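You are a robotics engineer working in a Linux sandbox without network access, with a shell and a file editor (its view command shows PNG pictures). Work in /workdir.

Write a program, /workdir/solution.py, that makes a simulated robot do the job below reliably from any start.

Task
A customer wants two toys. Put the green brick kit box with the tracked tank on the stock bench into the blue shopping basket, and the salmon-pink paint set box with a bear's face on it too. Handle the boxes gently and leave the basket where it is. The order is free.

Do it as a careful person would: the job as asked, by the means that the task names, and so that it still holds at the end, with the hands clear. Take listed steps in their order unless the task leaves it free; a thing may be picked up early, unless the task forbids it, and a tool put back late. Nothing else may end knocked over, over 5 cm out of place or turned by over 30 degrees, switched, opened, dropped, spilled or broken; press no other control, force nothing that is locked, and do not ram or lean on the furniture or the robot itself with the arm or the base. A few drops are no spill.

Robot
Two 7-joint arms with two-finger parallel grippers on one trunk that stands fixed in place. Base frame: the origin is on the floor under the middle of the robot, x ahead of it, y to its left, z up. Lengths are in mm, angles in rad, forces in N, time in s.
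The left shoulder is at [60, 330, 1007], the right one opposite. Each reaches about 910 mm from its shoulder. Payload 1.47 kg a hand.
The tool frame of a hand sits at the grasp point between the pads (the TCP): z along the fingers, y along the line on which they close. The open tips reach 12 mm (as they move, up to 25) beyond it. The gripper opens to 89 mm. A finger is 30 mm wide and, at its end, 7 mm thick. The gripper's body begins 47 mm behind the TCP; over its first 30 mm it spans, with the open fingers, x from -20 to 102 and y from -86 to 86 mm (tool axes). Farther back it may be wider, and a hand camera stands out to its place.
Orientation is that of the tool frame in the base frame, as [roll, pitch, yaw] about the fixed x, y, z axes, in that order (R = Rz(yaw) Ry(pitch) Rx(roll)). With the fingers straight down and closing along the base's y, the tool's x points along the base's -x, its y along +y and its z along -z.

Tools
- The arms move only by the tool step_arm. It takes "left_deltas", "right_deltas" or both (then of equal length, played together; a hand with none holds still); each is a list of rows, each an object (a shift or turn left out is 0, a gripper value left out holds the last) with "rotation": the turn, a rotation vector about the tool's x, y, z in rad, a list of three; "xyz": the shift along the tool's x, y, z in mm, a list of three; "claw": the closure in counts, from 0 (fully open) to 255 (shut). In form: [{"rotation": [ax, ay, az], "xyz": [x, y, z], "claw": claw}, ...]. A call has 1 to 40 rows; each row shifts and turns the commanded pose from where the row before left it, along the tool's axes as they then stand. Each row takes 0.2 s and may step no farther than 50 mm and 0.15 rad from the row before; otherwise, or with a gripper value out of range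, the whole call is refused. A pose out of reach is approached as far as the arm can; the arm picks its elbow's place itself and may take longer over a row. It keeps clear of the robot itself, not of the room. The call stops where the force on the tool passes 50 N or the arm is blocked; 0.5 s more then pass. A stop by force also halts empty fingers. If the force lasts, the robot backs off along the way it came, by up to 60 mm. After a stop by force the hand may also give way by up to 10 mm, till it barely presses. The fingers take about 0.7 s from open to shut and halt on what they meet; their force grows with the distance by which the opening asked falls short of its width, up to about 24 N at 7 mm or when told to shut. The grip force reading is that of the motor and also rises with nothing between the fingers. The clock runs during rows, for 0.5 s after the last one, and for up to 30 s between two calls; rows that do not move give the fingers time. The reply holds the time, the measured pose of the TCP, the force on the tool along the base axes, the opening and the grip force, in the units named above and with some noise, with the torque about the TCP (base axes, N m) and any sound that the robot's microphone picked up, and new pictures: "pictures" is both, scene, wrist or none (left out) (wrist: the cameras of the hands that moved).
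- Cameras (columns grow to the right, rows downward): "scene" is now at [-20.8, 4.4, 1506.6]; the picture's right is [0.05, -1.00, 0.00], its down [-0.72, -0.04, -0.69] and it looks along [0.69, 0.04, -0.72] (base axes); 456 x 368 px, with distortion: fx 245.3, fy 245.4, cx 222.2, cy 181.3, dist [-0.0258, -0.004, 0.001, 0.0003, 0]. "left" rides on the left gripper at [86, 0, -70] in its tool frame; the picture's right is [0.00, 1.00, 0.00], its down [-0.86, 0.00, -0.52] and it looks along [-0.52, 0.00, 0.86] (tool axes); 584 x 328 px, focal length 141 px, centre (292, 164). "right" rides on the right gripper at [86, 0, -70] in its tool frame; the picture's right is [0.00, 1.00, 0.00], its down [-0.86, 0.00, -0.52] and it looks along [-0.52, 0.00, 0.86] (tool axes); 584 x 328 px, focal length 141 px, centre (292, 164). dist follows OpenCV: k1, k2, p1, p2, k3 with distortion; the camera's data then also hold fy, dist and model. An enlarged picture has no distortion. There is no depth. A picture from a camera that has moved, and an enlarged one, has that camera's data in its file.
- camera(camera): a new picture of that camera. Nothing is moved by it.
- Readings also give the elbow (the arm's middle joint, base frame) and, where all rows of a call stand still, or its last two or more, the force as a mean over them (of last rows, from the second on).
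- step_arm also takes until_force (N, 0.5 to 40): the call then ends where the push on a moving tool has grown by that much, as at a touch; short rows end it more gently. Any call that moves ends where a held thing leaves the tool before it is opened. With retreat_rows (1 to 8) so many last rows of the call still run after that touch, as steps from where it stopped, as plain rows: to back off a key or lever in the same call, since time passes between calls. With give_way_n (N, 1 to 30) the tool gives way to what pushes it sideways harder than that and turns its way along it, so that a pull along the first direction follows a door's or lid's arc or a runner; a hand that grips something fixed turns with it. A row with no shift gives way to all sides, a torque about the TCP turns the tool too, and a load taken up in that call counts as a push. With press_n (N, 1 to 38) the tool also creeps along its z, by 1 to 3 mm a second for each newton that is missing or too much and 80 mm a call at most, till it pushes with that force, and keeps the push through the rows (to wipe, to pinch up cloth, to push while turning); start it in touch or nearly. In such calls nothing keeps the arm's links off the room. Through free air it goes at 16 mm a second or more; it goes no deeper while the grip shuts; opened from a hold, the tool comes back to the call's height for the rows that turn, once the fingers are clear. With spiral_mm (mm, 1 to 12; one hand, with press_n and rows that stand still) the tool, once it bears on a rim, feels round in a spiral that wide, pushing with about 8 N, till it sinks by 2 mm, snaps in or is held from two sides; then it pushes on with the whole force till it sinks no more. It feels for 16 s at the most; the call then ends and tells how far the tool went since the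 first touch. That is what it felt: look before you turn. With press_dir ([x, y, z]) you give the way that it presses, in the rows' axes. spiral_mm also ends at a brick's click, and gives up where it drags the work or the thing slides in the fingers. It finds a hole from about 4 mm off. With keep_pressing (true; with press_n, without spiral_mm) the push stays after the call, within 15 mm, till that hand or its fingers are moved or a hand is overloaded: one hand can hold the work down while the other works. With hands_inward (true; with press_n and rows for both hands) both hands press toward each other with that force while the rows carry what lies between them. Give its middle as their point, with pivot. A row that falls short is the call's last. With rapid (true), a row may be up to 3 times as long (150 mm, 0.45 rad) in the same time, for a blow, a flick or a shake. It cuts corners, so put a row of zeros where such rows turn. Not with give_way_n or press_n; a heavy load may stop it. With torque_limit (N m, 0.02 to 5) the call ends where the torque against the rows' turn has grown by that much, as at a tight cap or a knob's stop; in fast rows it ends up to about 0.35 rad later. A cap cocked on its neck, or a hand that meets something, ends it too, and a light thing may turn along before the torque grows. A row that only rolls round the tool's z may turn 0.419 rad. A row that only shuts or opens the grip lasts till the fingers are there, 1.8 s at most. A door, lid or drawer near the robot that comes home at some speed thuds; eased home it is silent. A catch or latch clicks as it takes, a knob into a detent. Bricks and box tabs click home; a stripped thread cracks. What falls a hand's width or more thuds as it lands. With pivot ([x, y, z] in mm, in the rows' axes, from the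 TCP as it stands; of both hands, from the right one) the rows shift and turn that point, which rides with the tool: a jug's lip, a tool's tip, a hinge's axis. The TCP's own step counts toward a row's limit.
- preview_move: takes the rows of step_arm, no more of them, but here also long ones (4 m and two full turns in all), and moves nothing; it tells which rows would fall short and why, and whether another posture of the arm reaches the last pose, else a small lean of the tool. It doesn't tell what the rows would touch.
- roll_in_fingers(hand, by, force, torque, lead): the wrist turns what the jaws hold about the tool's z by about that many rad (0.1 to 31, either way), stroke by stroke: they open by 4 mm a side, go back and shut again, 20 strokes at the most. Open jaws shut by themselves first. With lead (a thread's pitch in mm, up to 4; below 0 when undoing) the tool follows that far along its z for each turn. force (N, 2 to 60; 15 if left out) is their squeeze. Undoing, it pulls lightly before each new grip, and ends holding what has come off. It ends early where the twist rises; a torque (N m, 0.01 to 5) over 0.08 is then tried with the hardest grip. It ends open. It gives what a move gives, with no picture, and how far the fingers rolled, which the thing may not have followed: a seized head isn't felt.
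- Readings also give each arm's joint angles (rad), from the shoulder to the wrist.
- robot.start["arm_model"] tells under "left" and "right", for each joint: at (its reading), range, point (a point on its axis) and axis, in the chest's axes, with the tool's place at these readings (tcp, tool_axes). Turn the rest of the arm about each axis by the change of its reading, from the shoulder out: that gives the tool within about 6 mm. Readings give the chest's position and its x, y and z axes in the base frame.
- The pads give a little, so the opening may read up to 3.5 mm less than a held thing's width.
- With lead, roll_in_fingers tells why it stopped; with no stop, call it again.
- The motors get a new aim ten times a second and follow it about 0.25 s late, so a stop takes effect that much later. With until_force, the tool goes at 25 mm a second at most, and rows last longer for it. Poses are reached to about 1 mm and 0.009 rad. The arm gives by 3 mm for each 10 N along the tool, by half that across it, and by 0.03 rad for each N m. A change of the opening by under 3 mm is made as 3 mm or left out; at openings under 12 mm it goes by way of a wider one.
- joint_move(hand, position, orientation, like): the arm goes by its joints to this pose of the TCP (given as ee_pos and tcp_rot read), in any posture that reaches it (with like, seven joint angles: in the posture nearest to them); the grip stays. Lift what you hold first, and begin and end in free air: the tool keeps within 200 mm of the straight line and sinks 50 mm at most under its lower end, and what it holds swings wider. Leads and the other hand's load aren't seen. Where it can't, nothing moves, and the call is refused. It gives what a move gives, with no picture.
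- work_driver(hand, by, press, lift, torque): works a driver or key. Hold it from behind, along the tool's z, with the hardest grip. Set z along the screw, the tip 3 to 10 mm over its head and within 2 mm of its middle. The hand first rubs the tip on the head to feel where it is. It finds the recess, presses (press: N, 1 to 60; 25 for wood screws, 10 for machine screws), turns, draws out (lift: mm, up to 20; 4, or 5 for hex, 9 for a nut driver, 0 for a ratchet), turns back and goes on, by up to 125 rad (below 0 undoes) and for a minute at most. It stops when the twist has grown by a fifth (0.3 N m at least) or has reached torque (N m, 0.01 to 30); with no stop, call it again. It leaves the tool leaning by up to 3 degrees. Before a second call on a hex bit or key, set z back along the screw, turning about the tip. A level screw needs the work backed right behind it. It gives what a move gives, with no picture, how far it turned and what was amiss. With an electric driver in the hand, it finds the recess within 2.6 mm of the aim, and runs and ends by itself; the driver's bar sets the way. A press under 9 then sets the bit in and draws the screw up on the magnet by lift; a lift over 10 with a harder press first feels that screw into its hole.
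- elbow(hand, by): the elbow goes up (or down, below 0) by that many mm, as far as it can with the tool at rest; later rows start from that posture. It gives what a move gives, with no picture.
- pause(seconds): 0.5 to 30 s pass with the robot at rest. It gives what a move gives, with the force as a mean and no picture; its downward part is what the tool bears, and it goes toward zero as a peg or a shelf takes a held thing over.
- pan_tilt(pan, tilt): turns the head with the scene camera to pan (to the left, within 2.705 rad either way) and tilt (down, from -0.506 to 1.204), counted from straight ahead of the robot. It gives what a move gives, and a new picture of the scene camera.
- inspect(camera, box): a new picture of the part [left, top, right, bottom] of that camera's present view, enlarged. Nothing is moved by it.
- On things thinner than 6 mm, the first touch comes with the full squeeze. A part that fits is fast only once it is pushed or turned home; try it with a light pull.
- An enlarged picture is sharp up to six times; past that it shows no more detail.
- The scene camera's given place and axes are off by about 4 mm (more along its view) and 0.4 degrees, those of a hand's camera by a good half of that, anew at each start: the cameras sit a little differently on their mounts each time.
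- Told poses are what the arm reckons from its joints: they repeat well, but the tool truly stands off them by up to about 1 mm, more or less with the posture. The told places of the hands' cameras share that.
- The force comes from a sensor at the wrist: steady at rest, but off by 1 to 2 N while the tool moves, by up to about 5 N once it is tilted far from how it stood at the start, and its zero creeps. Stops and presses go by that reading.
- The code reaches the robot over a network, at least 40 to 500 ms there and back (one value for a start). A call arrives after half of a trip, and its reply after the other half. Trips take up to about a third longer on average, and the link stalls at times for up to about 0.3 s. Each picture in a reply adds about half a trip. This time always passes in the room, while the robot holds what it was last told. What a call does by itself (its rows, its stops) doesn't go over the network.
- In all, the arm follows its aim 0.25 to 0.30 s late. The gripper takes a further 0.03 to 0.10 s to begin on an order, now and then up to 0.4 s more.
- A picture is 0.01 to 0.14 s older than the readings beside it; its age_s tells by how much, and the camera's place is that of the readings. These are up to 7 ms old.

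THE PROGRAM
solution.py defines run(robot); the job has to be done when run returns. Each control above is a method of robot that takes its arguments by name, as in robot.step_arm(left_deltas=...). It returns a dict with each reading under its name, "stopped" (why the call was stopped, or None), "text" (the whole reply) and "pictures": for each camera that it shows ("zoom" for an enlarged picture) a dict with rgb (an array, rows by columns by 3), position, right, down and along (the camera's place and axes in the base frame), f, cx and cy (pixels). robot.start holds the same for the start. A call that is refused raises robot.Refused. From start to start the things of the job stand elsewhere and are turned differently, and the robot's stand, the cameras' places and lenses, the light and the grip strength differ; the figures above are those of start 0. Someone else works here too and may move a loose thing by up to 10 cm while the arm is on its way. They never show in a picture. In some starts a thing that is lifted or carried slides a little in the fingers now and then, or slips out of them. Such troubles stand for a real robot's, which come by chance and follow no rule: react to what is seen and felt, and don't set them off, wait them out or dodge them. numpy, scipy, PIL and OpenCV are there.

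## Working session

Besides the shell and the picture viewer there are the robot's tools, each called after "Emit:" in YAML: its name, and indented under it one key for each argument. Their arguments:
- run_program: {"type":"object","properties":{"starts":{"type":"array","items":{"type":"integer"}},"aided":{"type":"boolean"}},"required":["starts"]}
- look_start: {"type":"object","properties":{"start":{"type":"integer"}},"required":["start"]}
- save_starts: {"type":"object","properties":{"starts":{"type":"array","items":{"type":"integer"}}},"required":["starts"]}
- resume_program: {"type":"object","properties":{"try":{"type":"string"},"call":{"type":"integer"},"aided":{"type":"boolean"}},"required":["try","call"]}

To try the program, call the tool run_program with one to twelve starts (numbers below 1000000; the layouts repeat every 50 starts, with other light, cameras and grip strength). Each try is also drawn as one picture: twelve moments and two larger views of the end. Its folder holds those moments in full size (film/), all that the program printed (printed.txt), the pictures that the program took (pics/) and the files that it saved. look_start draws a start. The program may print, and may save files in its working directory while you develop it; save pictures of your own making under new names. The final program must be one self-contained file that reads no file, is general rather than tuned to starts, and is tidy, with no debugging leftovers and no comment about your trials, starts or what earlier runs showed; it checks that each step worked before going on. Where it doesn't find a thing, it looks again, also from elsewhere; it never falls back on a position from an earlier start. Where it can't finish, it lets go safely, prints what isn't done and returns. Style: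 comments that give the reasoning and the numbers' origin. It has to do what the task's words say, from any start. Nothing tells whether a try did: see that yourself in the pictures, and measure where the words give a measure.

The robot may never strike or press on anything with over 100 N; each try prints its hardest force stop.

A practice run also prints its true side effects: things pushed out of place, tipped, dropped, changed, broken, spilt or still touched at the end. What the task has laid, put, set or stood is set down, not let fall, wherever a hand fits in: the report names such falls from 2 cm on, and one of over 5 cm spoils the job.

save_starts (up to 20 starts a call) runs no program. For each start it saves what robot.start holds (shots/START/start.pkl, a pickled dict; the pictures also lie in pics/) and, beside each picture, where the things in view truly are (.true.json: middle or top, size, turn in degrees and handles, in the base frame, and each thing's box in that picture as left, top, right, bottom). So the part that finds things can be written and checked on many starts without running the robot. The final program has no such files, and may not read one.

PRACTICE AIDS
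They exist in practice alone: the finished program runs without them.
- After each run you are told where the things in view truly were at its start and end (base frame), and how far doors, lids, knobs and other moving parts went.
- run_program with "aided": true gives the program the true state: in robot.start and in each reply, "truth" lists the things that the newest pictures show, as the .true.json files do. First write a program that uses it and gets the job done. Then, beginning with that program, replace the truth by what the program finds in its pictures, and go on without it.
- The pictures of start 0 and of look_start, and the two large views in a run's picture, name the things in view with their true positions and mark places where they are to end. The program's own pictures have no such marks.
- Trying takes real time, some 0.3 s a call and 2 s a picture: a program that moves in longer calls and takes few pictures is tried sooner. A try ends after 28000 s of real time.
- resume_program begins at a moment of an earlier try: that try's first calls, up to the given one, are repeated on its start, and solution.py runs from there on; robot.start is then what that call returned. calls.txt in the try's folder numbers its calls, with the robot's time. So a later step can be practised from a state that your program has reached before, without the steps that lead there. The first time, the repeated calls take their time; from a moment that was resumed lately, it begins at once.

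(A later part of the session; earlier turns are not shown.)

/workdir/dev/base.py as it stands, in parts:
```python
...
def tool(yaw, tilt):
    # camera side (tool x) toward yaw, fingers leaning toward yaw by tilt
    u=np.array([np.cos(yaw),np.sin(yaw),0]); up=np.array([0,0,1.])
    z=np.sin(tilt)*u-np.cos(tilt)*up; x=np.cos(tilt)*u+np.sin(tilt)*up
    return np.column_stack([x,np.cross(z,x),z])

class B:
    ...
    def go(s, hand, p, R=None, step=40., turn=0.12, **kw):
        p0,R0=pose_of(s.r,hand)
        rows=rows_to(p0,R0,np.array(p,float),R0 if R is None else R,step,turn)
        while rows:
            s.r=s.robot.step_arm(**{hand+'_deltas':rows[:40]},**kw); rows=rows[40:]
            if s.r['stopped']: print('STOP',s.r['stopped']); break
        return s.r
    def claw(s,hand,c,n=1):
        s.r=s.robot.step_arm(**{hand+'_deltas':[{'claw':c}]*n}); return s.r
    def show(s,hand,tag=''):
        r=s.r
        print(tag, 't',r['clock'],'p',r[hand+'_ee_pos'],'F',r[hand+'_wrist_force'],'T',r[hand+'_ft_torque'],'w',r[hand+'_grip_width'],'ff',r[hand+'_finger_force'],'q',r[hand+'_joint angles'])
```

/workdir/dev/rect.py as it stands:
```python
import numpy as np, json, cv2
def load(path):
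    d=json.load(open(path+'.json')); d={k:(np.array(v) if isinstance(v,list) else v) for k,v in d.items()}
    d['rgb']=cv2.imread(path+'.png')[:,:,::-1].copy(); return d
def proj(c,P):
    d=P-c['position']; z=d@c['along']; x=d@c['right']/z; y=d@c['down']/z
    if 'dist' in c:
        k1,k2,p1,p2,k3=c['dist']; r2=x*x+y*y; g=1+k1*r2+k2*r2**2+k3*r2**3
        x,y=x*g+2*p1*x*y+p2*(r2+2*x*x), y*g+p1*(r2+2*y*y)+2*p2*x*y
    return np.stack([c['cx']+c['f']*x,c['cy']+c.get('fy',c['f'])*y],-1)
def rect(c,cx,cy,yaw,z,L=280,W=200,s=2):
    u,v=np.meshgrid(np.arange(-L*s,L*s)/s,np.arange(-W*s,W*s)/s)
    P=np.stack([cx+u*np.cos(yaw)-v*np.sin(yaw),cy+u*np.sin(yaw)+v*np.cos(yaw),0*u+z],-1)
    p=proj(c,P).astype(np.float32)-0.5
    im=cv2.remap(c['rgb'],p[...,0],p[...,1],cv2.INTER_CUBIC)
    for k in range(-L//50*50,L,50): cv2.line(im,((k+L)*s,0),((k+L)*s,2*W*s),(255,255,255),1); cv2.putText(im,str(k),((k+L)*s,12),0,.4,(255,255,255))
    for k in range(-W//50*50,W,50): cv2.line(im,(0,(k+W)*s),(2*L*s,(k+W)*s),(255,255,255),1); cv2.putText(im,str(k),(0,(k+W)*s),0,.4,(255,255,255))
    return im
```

View /tmp/a.png

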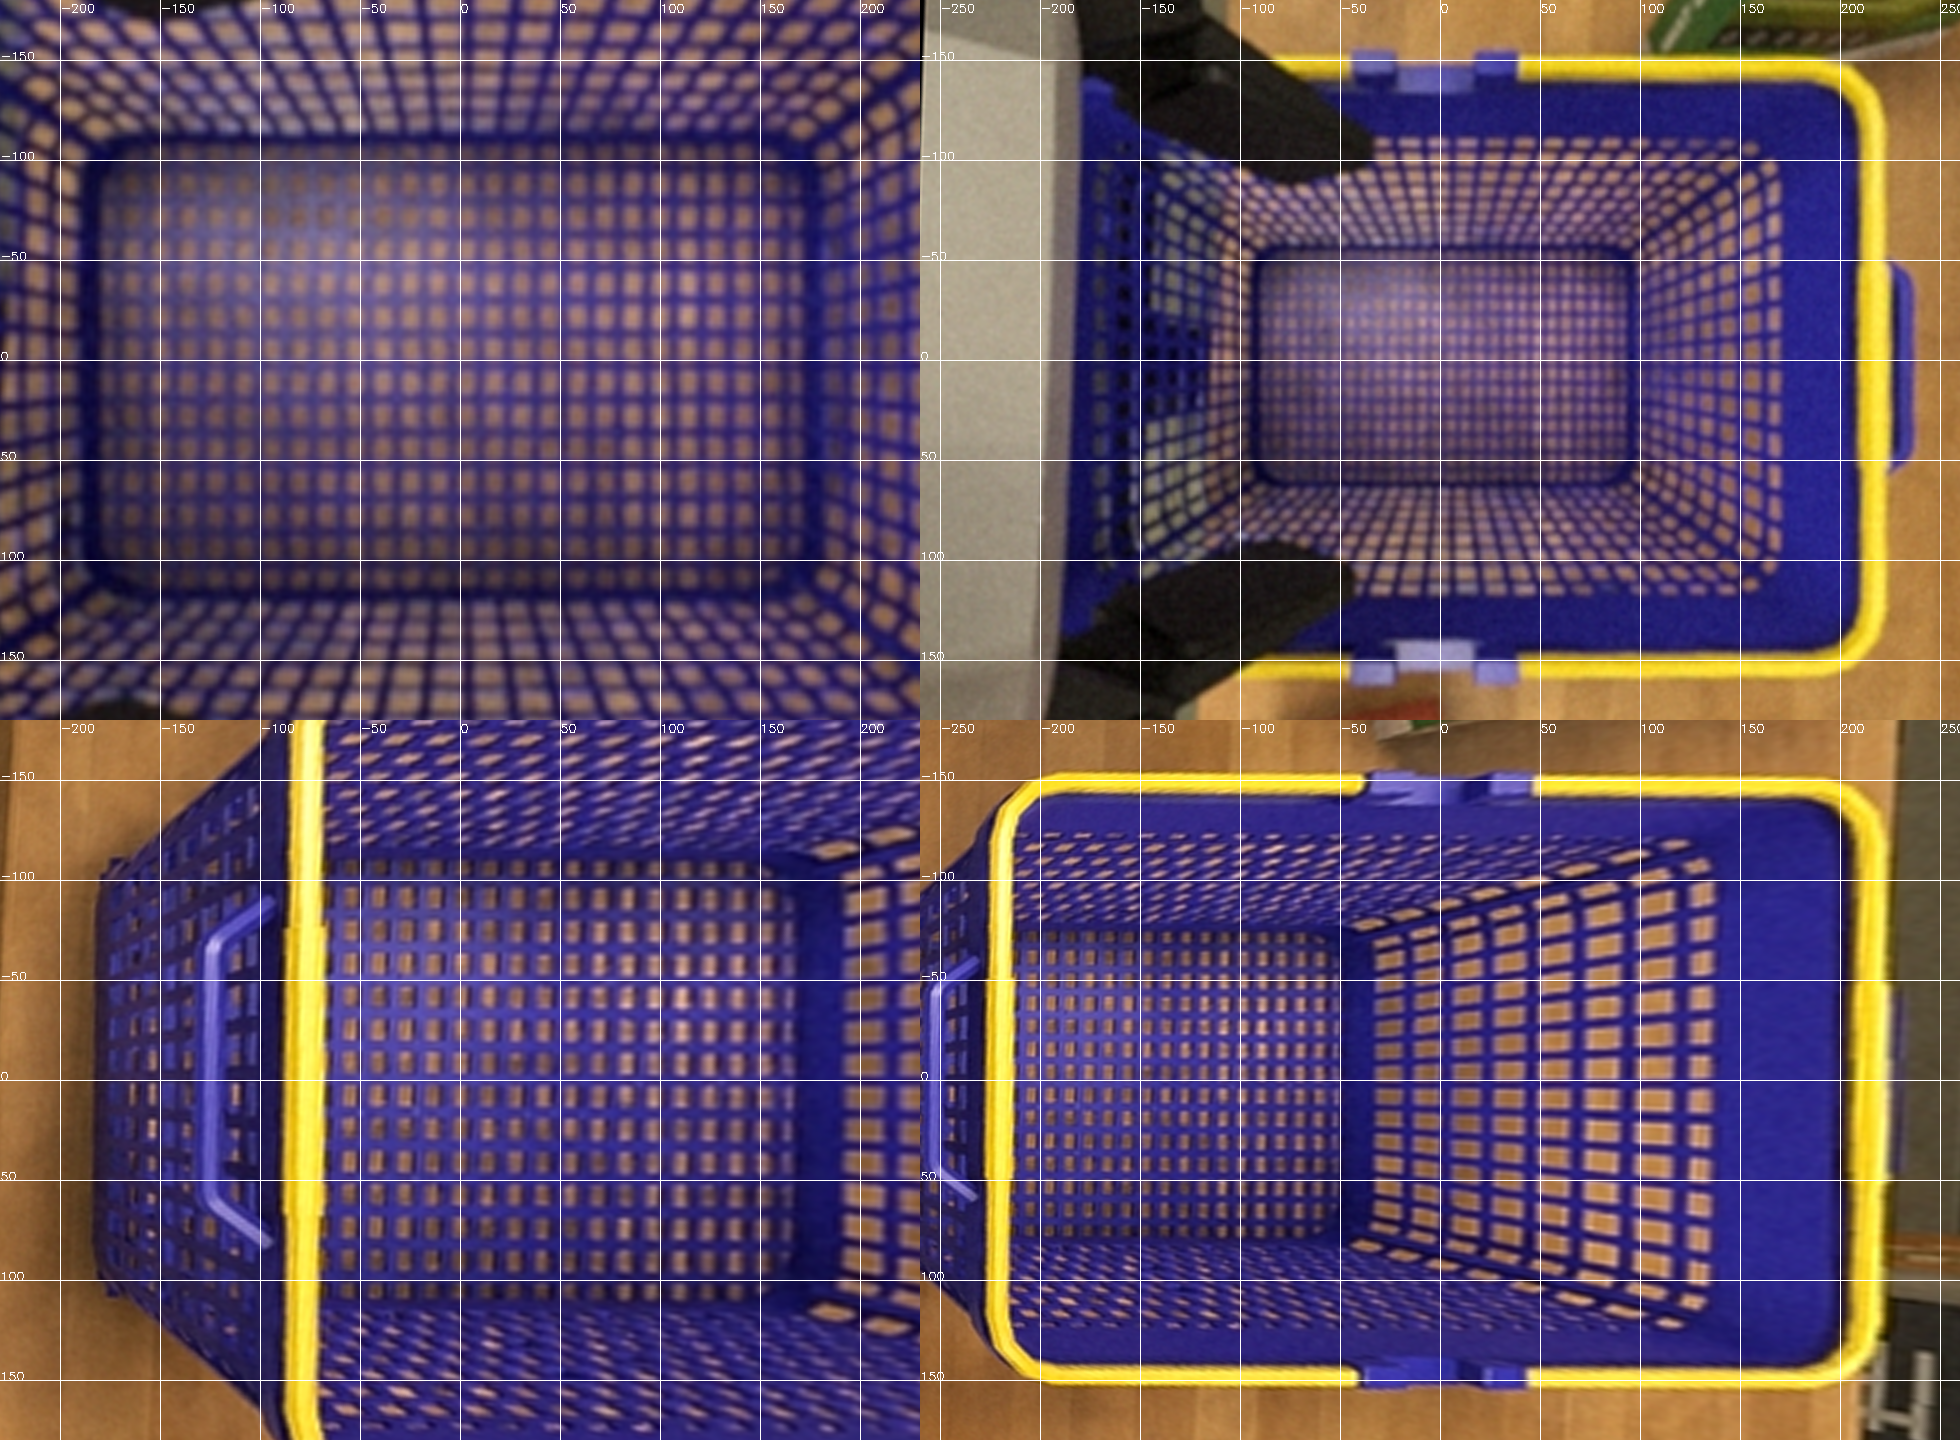

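```bash
cd /workdir; python3 -c "
import pickle
for i in range(20):
    s=pickle.load(open(f'shots/{i}/start.pkl','rb'))
    print(i,s['left_ee_pos'],s['left_tcp_rot'][2],s['right_ee_pos'],s['right_tcp_rot'][2],s['head pan, tilt'],s['scene']['f'],s['scene']['rgb'].shape,s['left']['f'],s['left']['rgb'].shape,s['right']['f'], s['chest position'], 'dist' in s['left'], s['scene'].get('dist'), s['scene'].get('model'))
"
cat dev/base.py > solution.py; cat >> solution.py <<'EOF'

def px(c,P):
    d=np.array(P)-c['position']; z=d@c['along']
    return c['cx']+c['f']*(d@c['right'])/z, c['cy']+c['f']*(d@c['down'])/z

def run(robot):
    b=B(robot)
    tr={t['name']:t for t in robot.start['truth']}
    for hand,sg in(('left',1),('right',-1)):
        R=tool(0,0.5)
        b.r=robot.joint_move(hand=hand,position=[400,sg*400,1280],orientation=Rot.from_matrix(R).as_euler('xyz').tolist(),like=[0,0,0,1.3,0,1.0,0])
    cam=robot.start['scene']
    # hand outline: tool x along the line of sight, then tool y
    P=np.array([520,-60,1200.]); los=P-cam['position']; los/=np.linalg.norm(los)
    side=np.cross([0,0,1.],los); side/=np.linalg.norm(side); dn=np.cross(side,los); dn*=-np.sign(dn[2])
    z=side
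    for x in (los,-dn):
        R=np.column_stack([x,np.cross(z,x),z])
        try:
            b.r=robot.joint_move(hand='right',position=(P+np.array([0,80,0])).tolist(),orientation=Rot.from_matrix(R).as_euler('xyz').tolist())
        except robot.Refused as e: print(e); continue
        for c in (0,85):
            b.claw('right',c); b.show('right'); print(b.r['right_tcp_rot'])
            u,v=px(cam,P)
            robot.inspect(camera='scene',box=[int(u-60),int(v-50),int(u+64),int(v+50)])
    b.claw('right',0)
    b.r=robot.joint_move(hand='right',position=[400,-400,1280],orientation=Rot.from_matrix(tool(0,0.5)).as_euler('xyz').tolist(),like=[0,0,0,1.3,0,1.0,0])
    t=tr['brick kit box']; c=np.array(t['centre']); yaw=np.radians((t['yaw']+90)%180-90); u=np.array([np.cos(yaw),np.sin(yaw),0])
    for th,s,d in ((0.7,40,15),(0.96,40,6),(0.7,70,15),(0.96,70,6),(0.96,95,25),(0.7,110,25)):
        R=tool(yaw,th); g=c-s*u+[0,0,100-d]
        b.go('right',g+[0,0,70],R)
        b.go('right',g,R,until_force=8)
        b.claw('right',255); b.show('right',f'th {th} s {s} d {d} shut')
        b.go('right',g+[0,0,40],R,step=10)
        b.r=robot.pause(seconds=0.5); b.show('right','lifted')
        r=robot.camera(camera='right'); print([ (t['centre'],t['tilt']) for t in r['truth'] if 'brick' in t['name']])
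        b.r=robot.pause(seconds=15); b.show('right','later')
        r=robot.camera(camera='right'); print([ (t['centre'],t['tilt']) for t in r['truth'] if 'brick' in t['name']])
        b.go('right',g-[0,0,5],R,until_force=8); b.show('right','down')
        b.claw('right',0)
        b.go('right',g+[0,0,70],R)
EOF
```

```text
Traceback (most recent call last):
  File "<string>", line 5, in <module>
    print(i,s['left_ee_pos'],s['left_tcp_rot'][2],s['right_ee_pos'],s['right_tcp_rot'][2],s['head pan, tilt'],s['scene']['f'],s['scene']['rgb'].shape,s['left']['f'],s['left']['rgb'].shape,s['right']['f'], s['chest position'], 'dist' in s['left'], s['scene'].get('dist'), s['scene'].get('model'))
                                                                                                              ~^^^^^^^^^
KeyError: 'scene'
```

Emit:
run_program:
  starts: [0]
  aided: true

```text
start 0: the program crashed; ended at 6 s after 2 calls; force stops 0; side effects: none; picture: runs/003_start0/film.png
truly, at the start (base frame, mm): brick kit box middle [568.0, -272.0, 900.0], turned -178.0 degrees; shopping basket middle [819.0, -45.0, 908.0], turned 179.0 degrees; craft kit box middle [695.0, 316.0, 905.0], turned 19.0 degrees
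truly, at the end (base frame, mm): brick kit box middle [568.0, -272.0, 900.0], turned -178.0 degrees; shopping basket middle [819.0, -45.0, 908.0], turned 179.0 degrees; craft kit box middle [695.0, 316.0, 905.0], turned 19.0 degrees
Traceback (most recent call last):
  File "solution.py", line 49, in run
    cam=robot.start['scene']
        ~~~~~~~~~~~^^^^^^^^^
KeyError: 'scene'
```

```bash
cd /workdir; python3 -c "
import pickle
for i in range(20):
    s=pickle.load(open(f'shots/{i}/start.pkl','rb')); p=s['pictures']
    print(i,s['left_ee_pos'],s['left_tcp_rot'][2],s['right_ee_pos'],s['right_tcp_rot'][2],s['head pan, tilt'],p['scene']['f'],p['scene']['rgb'].shape,p['left']['f'],p['left']['rgb'].shape,p['right']['f'], s['chest position'], 'dist' in p['left'], p['scene'].get('dist'), p['scene'].get('model'))
"
sed -i "s/robot.start\['scene'\]/robot.start['pictures']['scene']/" solution.py
```

```text
0 [295.4, 123.7, 1268.5] 3.142 [296.5, -121.7, 1308.3] 3.14 [0.054, 0.805] 245.3 (368, 456, 3) 141.1 (328, 584, 3) 141.1 [-0.1, 0.1, 1007.1] False [-0.0258 -0.004   0.001   0.0003  0.    ] radial
1 [299.0, 114.0, 1260.2] 3.14 [345.2, -610.7, 1207.2] -3.14 [0.019, 0.75] 221.6 (368, 456, 3) 141.1 (328, 584, 3) 141.1 [-0.0, 0.1, 1007.0] False [-0.0258 -0.004   0.001   0.0003  0.    ] radial
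2 [296.0, 122.7, 1310.8] -3.142 [340.7, -192.2, 1260.8] -3.14 [-0.056, 0.768] 231.7 (368, 456, 3) 141.1 (328, 584, 3) 141.1 [-0.0, -0.0, 1007.0] False [-0.0258 -0.004   0.001   0.0003  0.    ] radial
3 [327.5, 214.7, 1238.6] 3.142 [309.8, -82.8, 1265.4] 3.14 [0.054, 0.806] 201.9 (368, 456, 3) 141.1 (328, 584, 3) 141.1 [0.1, 0.0, 1007.1] False [-0.0258 -0.004   0.001   0.0003  0.    ] radial
4 [289.3, 137.9, 1310.2] -3.141 [354.6, -166.3, 1206.7] -3.142 [0.115, 0.796] 218.3 (368, 456, 3) 141.1 (328, 584, 3) 141.1 [0.1, -0.0, 1007.4] False [-0.0258 -0.004   0.001   0.0003  0.    ] radial
5 [298.5, 116.5, 1280.3] -3.14 [368.4, -132.2, 1207.0] -3.142 [-0.18, 0.81] 198.7 (368, 456, 3) 141.1 (328, 584, 3) 141.1 [-0.0, -0.1, 1007.0] False [-0.0258 -0.004   0.001   0.0003  0.    ] radial
6 [305.3, 96.3, 1269.2] 3.141 [363.3, -144.2, 1241.8] -3.138 [-0.084, 0.663] 257.1 (368, 456, 3) 141.1 (328, 584, 3) 141.1 [0.2, -0.0, 1007.0] False [-0.0258 -0.004   0.001   0.0003  0.    ] radial
7 [374.3, 114.4, 1207.0] -3.142 [368.0, -133.4, 1236.2] -3.141 [-0.194, 0.723] 214.1 (368, 456, 3) 141.1 (328, 584, 3) 141.1 [0.1, 0.1, 1006.9] False [-0.0258 -0.004   0.001   0.0003  0.    ] radial
8 [304.1, 100.2, 1287.2] 3.14 [296.6, -120.9, 1272.1] 3.142 [-0.028, 0.86] 224.3 (368, 456, 3) 141.1 (328, 584, 3) 141.1 [-0.3, -0.1, 1006.9] False [-0.0258 -0.004   0.001   0.0003  0.    ] radial
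9 [374.2, 115.9, 1207.0] 3.141 [301.7, -107.6, 1286.2] -3.142 [-0.042, 0.689] 207.3 (368, 456, 3) 141.1 (328, 584, 3) 141.1 [0.1, -0.2, 1007.0] False [-0.0258 -0.004   0.001   0.0003  0.    ] radial
10 [281.7, 151.9, 1302.5] 3.14 [277.2, -527.7, 1250.2] -3.14 [-0.049, 0.939] 212.9 (368, 456, 3) 141.1 (328, 584, 3) 141.1 [0.0, -0.0, 1006.9] False [-0.0258 -0.004   0.001   0.0003  0.    ] radial
11 [365.7, 140.3, 1207.1] -3.142 [279.0, -157.4, 1283.6] 3.141 [-0.016, 0.674] 197.7 (368, 456, 3) 141.1 (328, 584, 3) 141.1 [0.1, 0.1, 1007.2] False [-0.0258 -0.004   0.001   0.0003  0.    ] radial
12 [379.0, 100.1, 1207.2] 3.142 [272.6, -168.5, 1304.1] -3.141 [-0.194, 0.801] 245.5 (368, 456, 3) 141.1 (328, 584, 3) 141.1 [0.2, 0.1, 1006.9] False [-0.0258 -0.004   0.001   0.0003  0.    ] radial
13 [311.7, 75.7, 1264.2] -3.142 [348.4, -178.6, 1273.9] 3.142 [-0.101, 0.705] 243.1 (368, 456, 3) 141.1 (328, 584, 3) 141.1 [-0.1, -0.2, 1007.1] False [-0.0258 -0.004   0.001   0.0003  0.    ] radial
14 [276.3, 163.0, 1314.9] -3.14 [372.7, -579.9, 1206.9] -3.141 [-0.035, 0.77] 230.2 (368, 456, 3) 141.1 (328, 584, 3) 141.1 [0.1, 0.1, 1007.0] False [-0.0258 -0.004   0.001   0.0003  0.    ] radial
15 [351.2, 174.1, 1206.9] -3.141 [356.5, -161.7, 1259.0] -3.141 [-0.037, 0.848] 207.8 (368, 456, 3) 141.1 (328, 584, 3) 141.1 [-0.1, -0.1, 1007.0] False [-0.0258 -0.004   0.001   0.0003  0.    ] radial
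16 [268.3, 175.2, 1327.7] 3.14 [317.3, -51.1, 1244.6] 3.138 [0.209, 0.927] 252.9 (368, 456, 3) 141.1 (328, 584, 3) 141.1 [-0.1, -0.1, 1007.0] False [-0.0258 -0.004   0.001   0.0003  0.    ] radial
17 [373.3, 118.9, 1233.0] 3.142 [301.5, -108.5, 1300.4] -3.141 [0.035, 0.822] 234.6 (368, 456, 3) 141.1 (328, 584, 3) 141.1 [0.1, -0.0, 1007.1] False [-0.0258 -0.004   0.001   0.0003  0.    ] radial
18 [369.5, 130.3, 1206.9] 3.142 [302.5, -105.1, 1278.0] 3.14 [0.012, 0.799] 211.4 (368, 456, 3) 141.1 (328, 584, 3) 141.1 [-0.0, -0.1, 1007.0] False [-0.0258 -0.004   0.001   0.0003  0.    ] radial
19 [376.5, 109.1, 1228.2] -3.135 [355.0, -165.1, 1241.5] -3.141 [-0.103, 0.707] 231.6 (368, 456, 3) 141.1 (328, 584, 3) 141.1 [-0.1, 0.0, 1007.0] False [-0.0258 -0.004   0.001   0.0003  0.    ] radial
```

Emit:
run_program:
  starts: [0]
  aided: true

```text
start 0: the program ran to its end; ended at 199 s after 80 calls; force stops 0; side effects: none; picture: runs/004_start0/film.png
truly, at the start (base frame, mm): brick kit box middle [568.0, -272.0, 900.0], turned -178.0 degrees; shopping basket middle [819.0, -45.0, 908.0], turned 179.0 degrees; craft kit box middle [695.0, 316.0, 905.0], turned 19.0 degrees
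truly, at the end (base frame, mm): brick kit box middle [566.0, -272.0, 900.0], turned -178.0 degrees; shopping basket middle [819.0, -45.0, 908.0], turned 179.0 degrees; craft kit box middle [695.0, 316.0, 905.0], turned 19.0 degrees; right basket handle middle [653.0, -42.0, 1021.0], turned to -0.0 degrees (shut 0.0, open 97.0); sticky hand toy middle [505.0, -570.0, 814.0], turned -90.0 degrees
truly, parts that move: right basket handle turns from 0 (shut) to 97 (open) degrees: -0 at the start, -0 to -0 on the way, -0 at the end
 -4.1] T [-0.04, 0.25, -0.05] w 59.7 ff 24.1 q [-0.073, -0.569, 0.319, 2.843, 0.367, -0.103, -0.131]
[([562.0, -273.0, 940.0], 0)]
later t 135.5 p [498.5, -274.4, 1034.1] F [-0.2, 0.3, -4.0] T [-0.04, 0.26, -0.04] w 59.7 ff 23.8 q [-0.073, -0.569, 0.319, 2.843, 0.367, -0.103, -0.131]
[([562.0, -273.0, 940.0], 0)]
STOP stopped in row 2 (right hand): the force on the tool changed by as much as was asked; the commanded pose now lies on the row's line, as far along as the tool got
down t 138.5 p [497.8, -274.6, 994.1] F [0.2, 0.2, -3.1] T [0.0, 0.03, -0.04] w 59.7 ff 23.1 q [-0.019, -0.438, 0.29, 2.901, 0.358, -0.297, -0.119]
STOP stopped in row 2 (right hand): the force on the tool changed by as much as was asked; the commanded pose now lies on the row's line, as far along as the tool got
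th 0.96 s 95 d 25 shut t 146.7 p [473.1, -275.1, 989.9] F [-2.0, -0.7, 5.9] T [-0.03, -0.19, -0.06] w 59.3 ff 24.0 q [0.007, -0.543, 0.286, 2.976, 0.363, -0.251, -0.106]
lifted t 149.0 p [473.4, -275.6, 1010.9] F [0.1, 0.2, -4.0] T [-0.03, 0.38, -0.04] w 59.3 ff 23.1 q [-0.021, -0.62, 0.305, 2.957, 0.367, -0.169, -0.113]
[([565.0, -273.0, 922.0], 1)]
later t 164.7 p [473.4, -275.5, 1011.0] F [0.0, 0.2, -4.1] T [-0.03, 0.38, -0.03] w 59.3 ff 23.6 q [-0.021, -0.62, 0.305, 2.957, 0.367, -0.169, -0.113]
[([565.0, -273.0, 922.0], 1)]
STOP stopped in row 2 (right hand): the force on the tool changed by as much as was asked; the commanded pose now lies on the row's line, as far along as the tool got
down t 166.7 p [472.5, -275.1, 990.4] F [0.3, 0.4, -2.1] T [-0.02, 0.32, 0.02] w 59.3 ff 23.1 q [0.012, -0.543, 0.286, 2.983, 0.361, -0.269, -0.103]
th 0.7 s 110 d 25 shut t 175.6 p [457.3, -275.9, 975.2] F [1.0, -0.3, 0.3] T [-0.09, -0.21, -0.05] w 64.4 ff 22.1 q [-0.106, -0.642, 0.344, 2.876, 0.328, 0.201, -0.086]
lifted t 178.6 p [458.5, -275.7, 1013.9] F [-0.5, 0.1, -2.7] T [-0.03, 0.17, 0.0] w 62.3 ff 23.2 q [-0.113, -0.717, 0.307, 2.801, 0.307, 0.353, -0.094]
[([551.0, -270.0, 919.0], 8)]
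later t 194.3 p [458.6, -275.7, 1014.0] F [-0.4, 0.1, -2.6] T [-0.05, 0.12, -0.01] w 61.9 ff 22.3 q [-0.112, -0.719, 0.307, 2.801, 0.307, 0.349, -0.094]
[([551.0, -270.0, 919.0], 8)]
STOP stopped in row 2 (right hand): the force on the tool changed by as much as was asked; the commanded pose now lies on the row's line, as far along as the tool got
down t 197.1 p [458.3, -276.4, 978.3] F [-0.8, -0.1, 1.2] T [-0.03, -0.19, -0.05] w 60.8 ff 19.5 q [-0.084, -0.646, 0.316, 2.882, 0.33, 0.183, -0.099]
```

```bash
cd /workdir; cut -c1-200 runs/004_start0/printed.txt; ls runs/004_start0/pics/*.png; python3 - <<'EOF'
import sys; sys.path.insert(0,'dev')
from rect import *
import glob, ast, re
from scipy.spatial.transform import Rotation as Rot
L=open('runs/004_start0/printed.txt').read().split('\n')
fs=sorted(glob.glob('runs/004_start0/pics/*zoom.png'))
ims=[]
for k,f in enumerate(fs):
    c=load(f[:-4]); p=np.array(ast.literal_eval(re.search(r'p (\[.*?\])',L[2*k]).group(1))); R=Rot.from_euler('xyz',ast.literal_eval(L[2*k+1])).as_matrix()
    s=3
    a,b=np.meshgrid(np.arange(-260*s,40*s)/s,np.arange(-110*s,110*s)/s)
    ax=R[:,1] if k<2 else R[:,0]
    P=p+a[...,None]*R[:,2]+b[...,None]*ax
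    q=proj(c,P).astype(np.float32)-.5
    im=cv2.remap(c['rgb'],q[...,0],q[...,1],cv2.INTER_CUBIC)
    im=(255*(im/255)**0.6).astype(np.uint8)
    for t in range(-260,40,20): cv2.line(im,((t+260)*s,0),((t+260)*s,220*s),(255,0,0),1); cv2.putText(im,str(t),((t+260)*s,12),0,.4,(255,255,0))
    for t in range(-100,110,20): cv2.line(im,(0,(t+110)*s),(300*s,(t+110)*s),(255,0,0),1); cv2.putText(im,str(t),(0,(t+110)*s),0,.4,(255,255,0))
    ims.append(im)
while len(ims)<4: ims.append(ims[0]*0)
cv2.imwrite('/tmp/a.png',np.vstack([np.hstack(ims[:2]),np.hstack(ims[2:])])[:,:,::-1])
EOF
```

```text
 t 9.9 p [520.3, 19.9, 1200.6] F [-0.4, 0.7, 0.1] T [-0.02, -0.02, -0.08] w 88.7 ff 0.0 q [0.237, -0.054, 0.061, 2.046, 1.754, 1.196, 0.056]
[-1.569, 0.511, -0.117]
 t 11.3 p [520.3, 19.9, 1199.9] F [-0.3, 0.8, 0.1] T [-0.03, -0.02, -0.05] w 58.7 ff 0.1 q [0.237, -0.054, 0.061, 2.047, 1.756, 1.196, 0.054]
[-1.569, 0.511, -0.117]
 t 15.0 p [520.5, 19.8, 1200.2] F [-0.2, 0.9, 0.1] T [-0.03, -0.01, -0.05] w 88.7 ff 0.0 q [0.227, -0.054, 0.072, 2.046, 1.754, 1.197, -1.517]
[-1.567, -1.061, -0.118]
 t 16.4 p [520.5, 19.8, 1200.2] F [0.0, 0.8, 0.1] T [-0.03, -0.01, -0.03] w 58.7 ff 0.0 q [0.227, -0.054, 0.072, 2.046, 1.754, 1.197, -1.517]
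[-1.567, -1.061, -0.118]
th 0.7 s 40 d 15 shut t 28.1 p [527.7, -273.8, 984.8] F [0.9, 0.1, 0.1] T [-0.05, -0.48, -0.02] w 59.3 ff 23.9 q [-0.258, -0.372, 0.438, 2.656, 0.295, 0.131, -0.106]
lifted t 30.8 p [528.1, -273.7, 1025.2] F [-0.4, 0.1, -4.0] T [-0.03, 0.13, -0.01] w 59.3 ff 23.7 q [-0.26, -0.45, 0.412, 2.585, 0.288, 0.286, -0.094]
[([568.0, -272.0, 940.0], 1)]
later t 46.5 p [528.1, -273.7, 1025.2] F [-0.4, 0.2, -4.1] T [-0.03, 0.11, -0.02] w 59.3 ff 23.6 q [-0.26, -0.45, 0.412, 2.585, 0.288, 0.286, -0.094]
[([568.0, -272.0, 940.0], 1)]
STOP stopped in row 2 (right hand): the force on the tool changed by as much as was asked; the commanded pose now lies on the row's line, as far along as the tool got
down t 49.7 p [528.9, -272.4, 984.9] F [0.2, 0.6, -2.6] T [-0.01, -0.13, 0.03] w 59.3 ff 23.9 q [-0.25, -0.367, 0.431, 2.655, 0.29, 0.129, -0.101]
th 0.96 s 40 d 6 shut t 58.5 p [528.2, -272.6, 997.0] F [-3.3, 0.9, 9.3] T [-0.2, 1.86, -0.17] w 59.7 ff 23.8 q [-0.07, -0.33, 0.314, 2.793, 0.349, -0.281, -0.143]
lifted t 61.0 p [528.2, -273.5, 1030.6] F [-0.5, 0.1, -4.0] T [-0.02, 0.14, -0.02] w 59.3 ff 24.0 q [-0.087, -0.426, 0.318, 2.766, 0.354, -0.185, -0.145]
[([571.0, -271.0, 935.0], 1)]
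later t 76.7 p [528.2, -273.5, 1030.7] F [-0.5, 0.1, -3.9] T [-0.01, 0.15, -0.02] w 59.3 ff 23.9 q [-0.087, -0.426, 0.318, 2.766, 0.354, -0.185, -0.145]
[([572.0, -271.0, 935.0], 1)]
STOP stopped in row 2 (right hand): the force on the tool changed by as much as was asked; the commanded pose now lies on the row's line, as far along as the tool got
down t 79.3 p [528.3, -273.7, 997.4] F [-0.7, 0.2, -1.6] T [-0.05, 0.38, -0.05] w 59.3 ff 23.9 q [-0.068, -0.33, 0.311, 2.796, 0.349, -0.291, -0.143]
th 0.7 s 70 d 15 shut t 88.2 p [497.7, -274.4, 985.3] F [0.1, 0.1, 0.2] T [-0.03, -0.36, 0.02] w 59.7 ff 24.2 q [-0.173, -0.487, 0.37, 2.742, 0.33, 0.173, -0.127]
lifted t 91.2 p [498.8, -274.3, 1024.3] F [-0.3, 0.0, -3.2] T [0.0, 0.08, 0.01] w 59.3 ff 23.4 q [-0.197, -0.564, 0.367, 2.67, 0.304, 0.319, -0.101]
[([560.0, -273.0, 902.0], 1)]
later t 107.0 p [498.8, -274.3, 1024.4] F [-0.2, 0.1, -3.1] T [0.0, 0.0, 0.0] w 59.3 ff 23.8 q [-0.197, -0.564, 0.365, 2.672, 0.304, 0.316, -0.101]
[([560.0, -273.0, 902.0], 1)]
STOP stopped in row 1 (right hand): the force on the tool changed by as much as was asked; the commanded pose now lies on the row's line, as far along as the tool got
down t 108.4 p [497.7, -274.4, 1021.4] F [-0.5, 0.2, -1.9] T [0.0, 0.0, -0.05] w 59.3 ff 23.5 q [-0.19, -0.564, 0.365, 2.688, 0.307, 0.291, -0.101]
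th 0.96 s 70 d 6 shut t 117.1 p [497.7, -274.4, 994.0] F [-0.3, 0.0, 0.3] T [-0.01, 0.0, -0.05] w 59.7 ff 23.4 q [-0.028, -0.44, 0.302, 2.899, 0.365, -0.29, -0.124]
lifted t 119.8 p [498.5, -274.4, 1034.1] F [-0.3, 0.3, -4.1] T [-0.04, 0.25, -0.05] w 59.7 ff 24.1 q [-0.073, -0.569, 0.319, 2.843, 0.367, -0.103, -0.131]
[([562.0, -273.0, 940.0], 0)]
later t 135.5 p [498.5, -274.4, 1034.1] F [-0.2, 0.3, -4.0] T [-0.04, 0.26, -0.04] w 59.7 ff 23.8 q [-0.073, -0.569, 0.319, 2.843, 0.367, -0.103, -0.131]
[([562.0, -273.0, 940.0], 0)]
STOP stopped in row 2 (right hand): the force on the tool changed by as much as was asked; the commanded pose now lies on the row's line, as far along as the tool got
down t 138.5 p [497.8, -274.6, 994.1] F [0.2, 0.2, -3.1] T [0.0, 0.03, -0.04] w 59.7 ff 23.1 q [-0.019, -0.438, 0.29, 2.901, 0.358, -0.297, -0.119]
STOP stopped in row 2 (right hand): the force on the tool changed by as much as was asked; the commanded pose now lies on the row's line, as far along as the tool got
th 0.96 s 95 d 25 shut t 146.7 p [473.1, -275.1, 989.9] F [-2.0, -0.7, 5.9] T [-0.03, -0.19, -0.06] w 59.3 ff 24.0 q [0.007, -0.543, 0.286, 2.976, 0.363, -0.251, -0.106]
lifted t 149.0 p [473.4, -275.6, 1010.9] F [0.1, 0.2, -4.0] T [-0.03, 0.38, -0.04] w 59.3 ff 23.1 q [-0.021, -0.62, 0.305, 2.957, 0.367, -0.169, -0.113]
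[([565.0, -273.0, 922.0], 1)]
later t 164.7 p [473.4, -275.5, 1011.0] F [0.0, 0.2, -4.1] T [-0.03, 0.38, -0.03] w 59.3 ff 23.6 q [-0.021, -0.62, 0.305, 2.957, 0.367, -0.169, -0.113]
[([565.0, -273.0, 922.0], 1)]
STOP stopped in row 2 (right hand): the force on the tool changed by as much as was asked; the commanded pose now lies on the row's line, as far along as the tool got
down t 166.7 p [472.5, -275.1, 990.4] F [0.3, 0.4, -2.1] T [-0.02, 0.32, 0.02] w 59.3 ff 23.1 q [0.012, -0.543, 0.286, 2.983, 0.361, -0.269, -0.103]
th 0.7 s 110 d 25 shut t 175.6 p [457.3, -275.9, 975.2] F [1.0, -0.3, 0.3] T [-0.09, -0.21, -0.05] w 64.4 ff 22.1 q [-0.106, -0.642, 0.344, 2.876, 0.328, 0.201, -0.086]
lifted t 178.6 p [458.5, -275.7, 1013.9] F [-0.5, 0.1, -2.7] T [-0.03, 0.17, 0.0] w 62.3 ff 23.2 q [-0.113, -0.717, 0.307, 2.801, 0.307, 0.353, -0.094]
[([551.0, -270.0, 919.0], 8)]
later t 194.3 p [458.6, -275.7, 1014.0] F [-0.4, 0.1, -2.6] T [-0.05, 0.12, -0.01] w 61.9 ff 22.3 q [-0.112, -0.719, 0.307, 2.801, 0.307, 0.349, -0.094]
[([551.0, -270.0, 919.0], 8)]
STOP stopped in row 2 (right hand): the force on the tool changed by as much as was asked; the commanded pose now lies on the row's line, as far along as the tool got
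down t 197.1 p [458.3, -276.4, 978.3] F [-0.8, -0.1, 1.2] T [-0.03, -0.19, -0.05] w 60.8 ff 19.5 q [-0.084, -0.646, 0.316, 2.882, 0.33, 0.183, -0.099]
runs/004_start0/pics/000_left.png
runs/004_start0/pics/000_right.png
runs/004_start0/pics/000_scene.png
runs/004_start0/pics/006_zoom.png
runs/004_start0/pics/008_zoom.png
runs/004_start0/pics/012_zoom.png
runs/004_start0/pics/014_zoom.png
runs/004_start0/pics/024_right.png
runs/004_start0/pics/027_right.png
runs/004_start0/pics/038_right.png
runs/004_start0/pics/041_right.png
runs/004_start0/pics/052_right.png
runs/004_start0/pics/055_right.png
runs/004_start0/pics/065_right.png
runs/004_start0/pics/068_right.png
runs/004_start0/pics/078_right.png
runs/004_start0/pics/081_right.png
runs/004_start0/pics/091_right.png
runs/004_start0/pics/094_right.png
```

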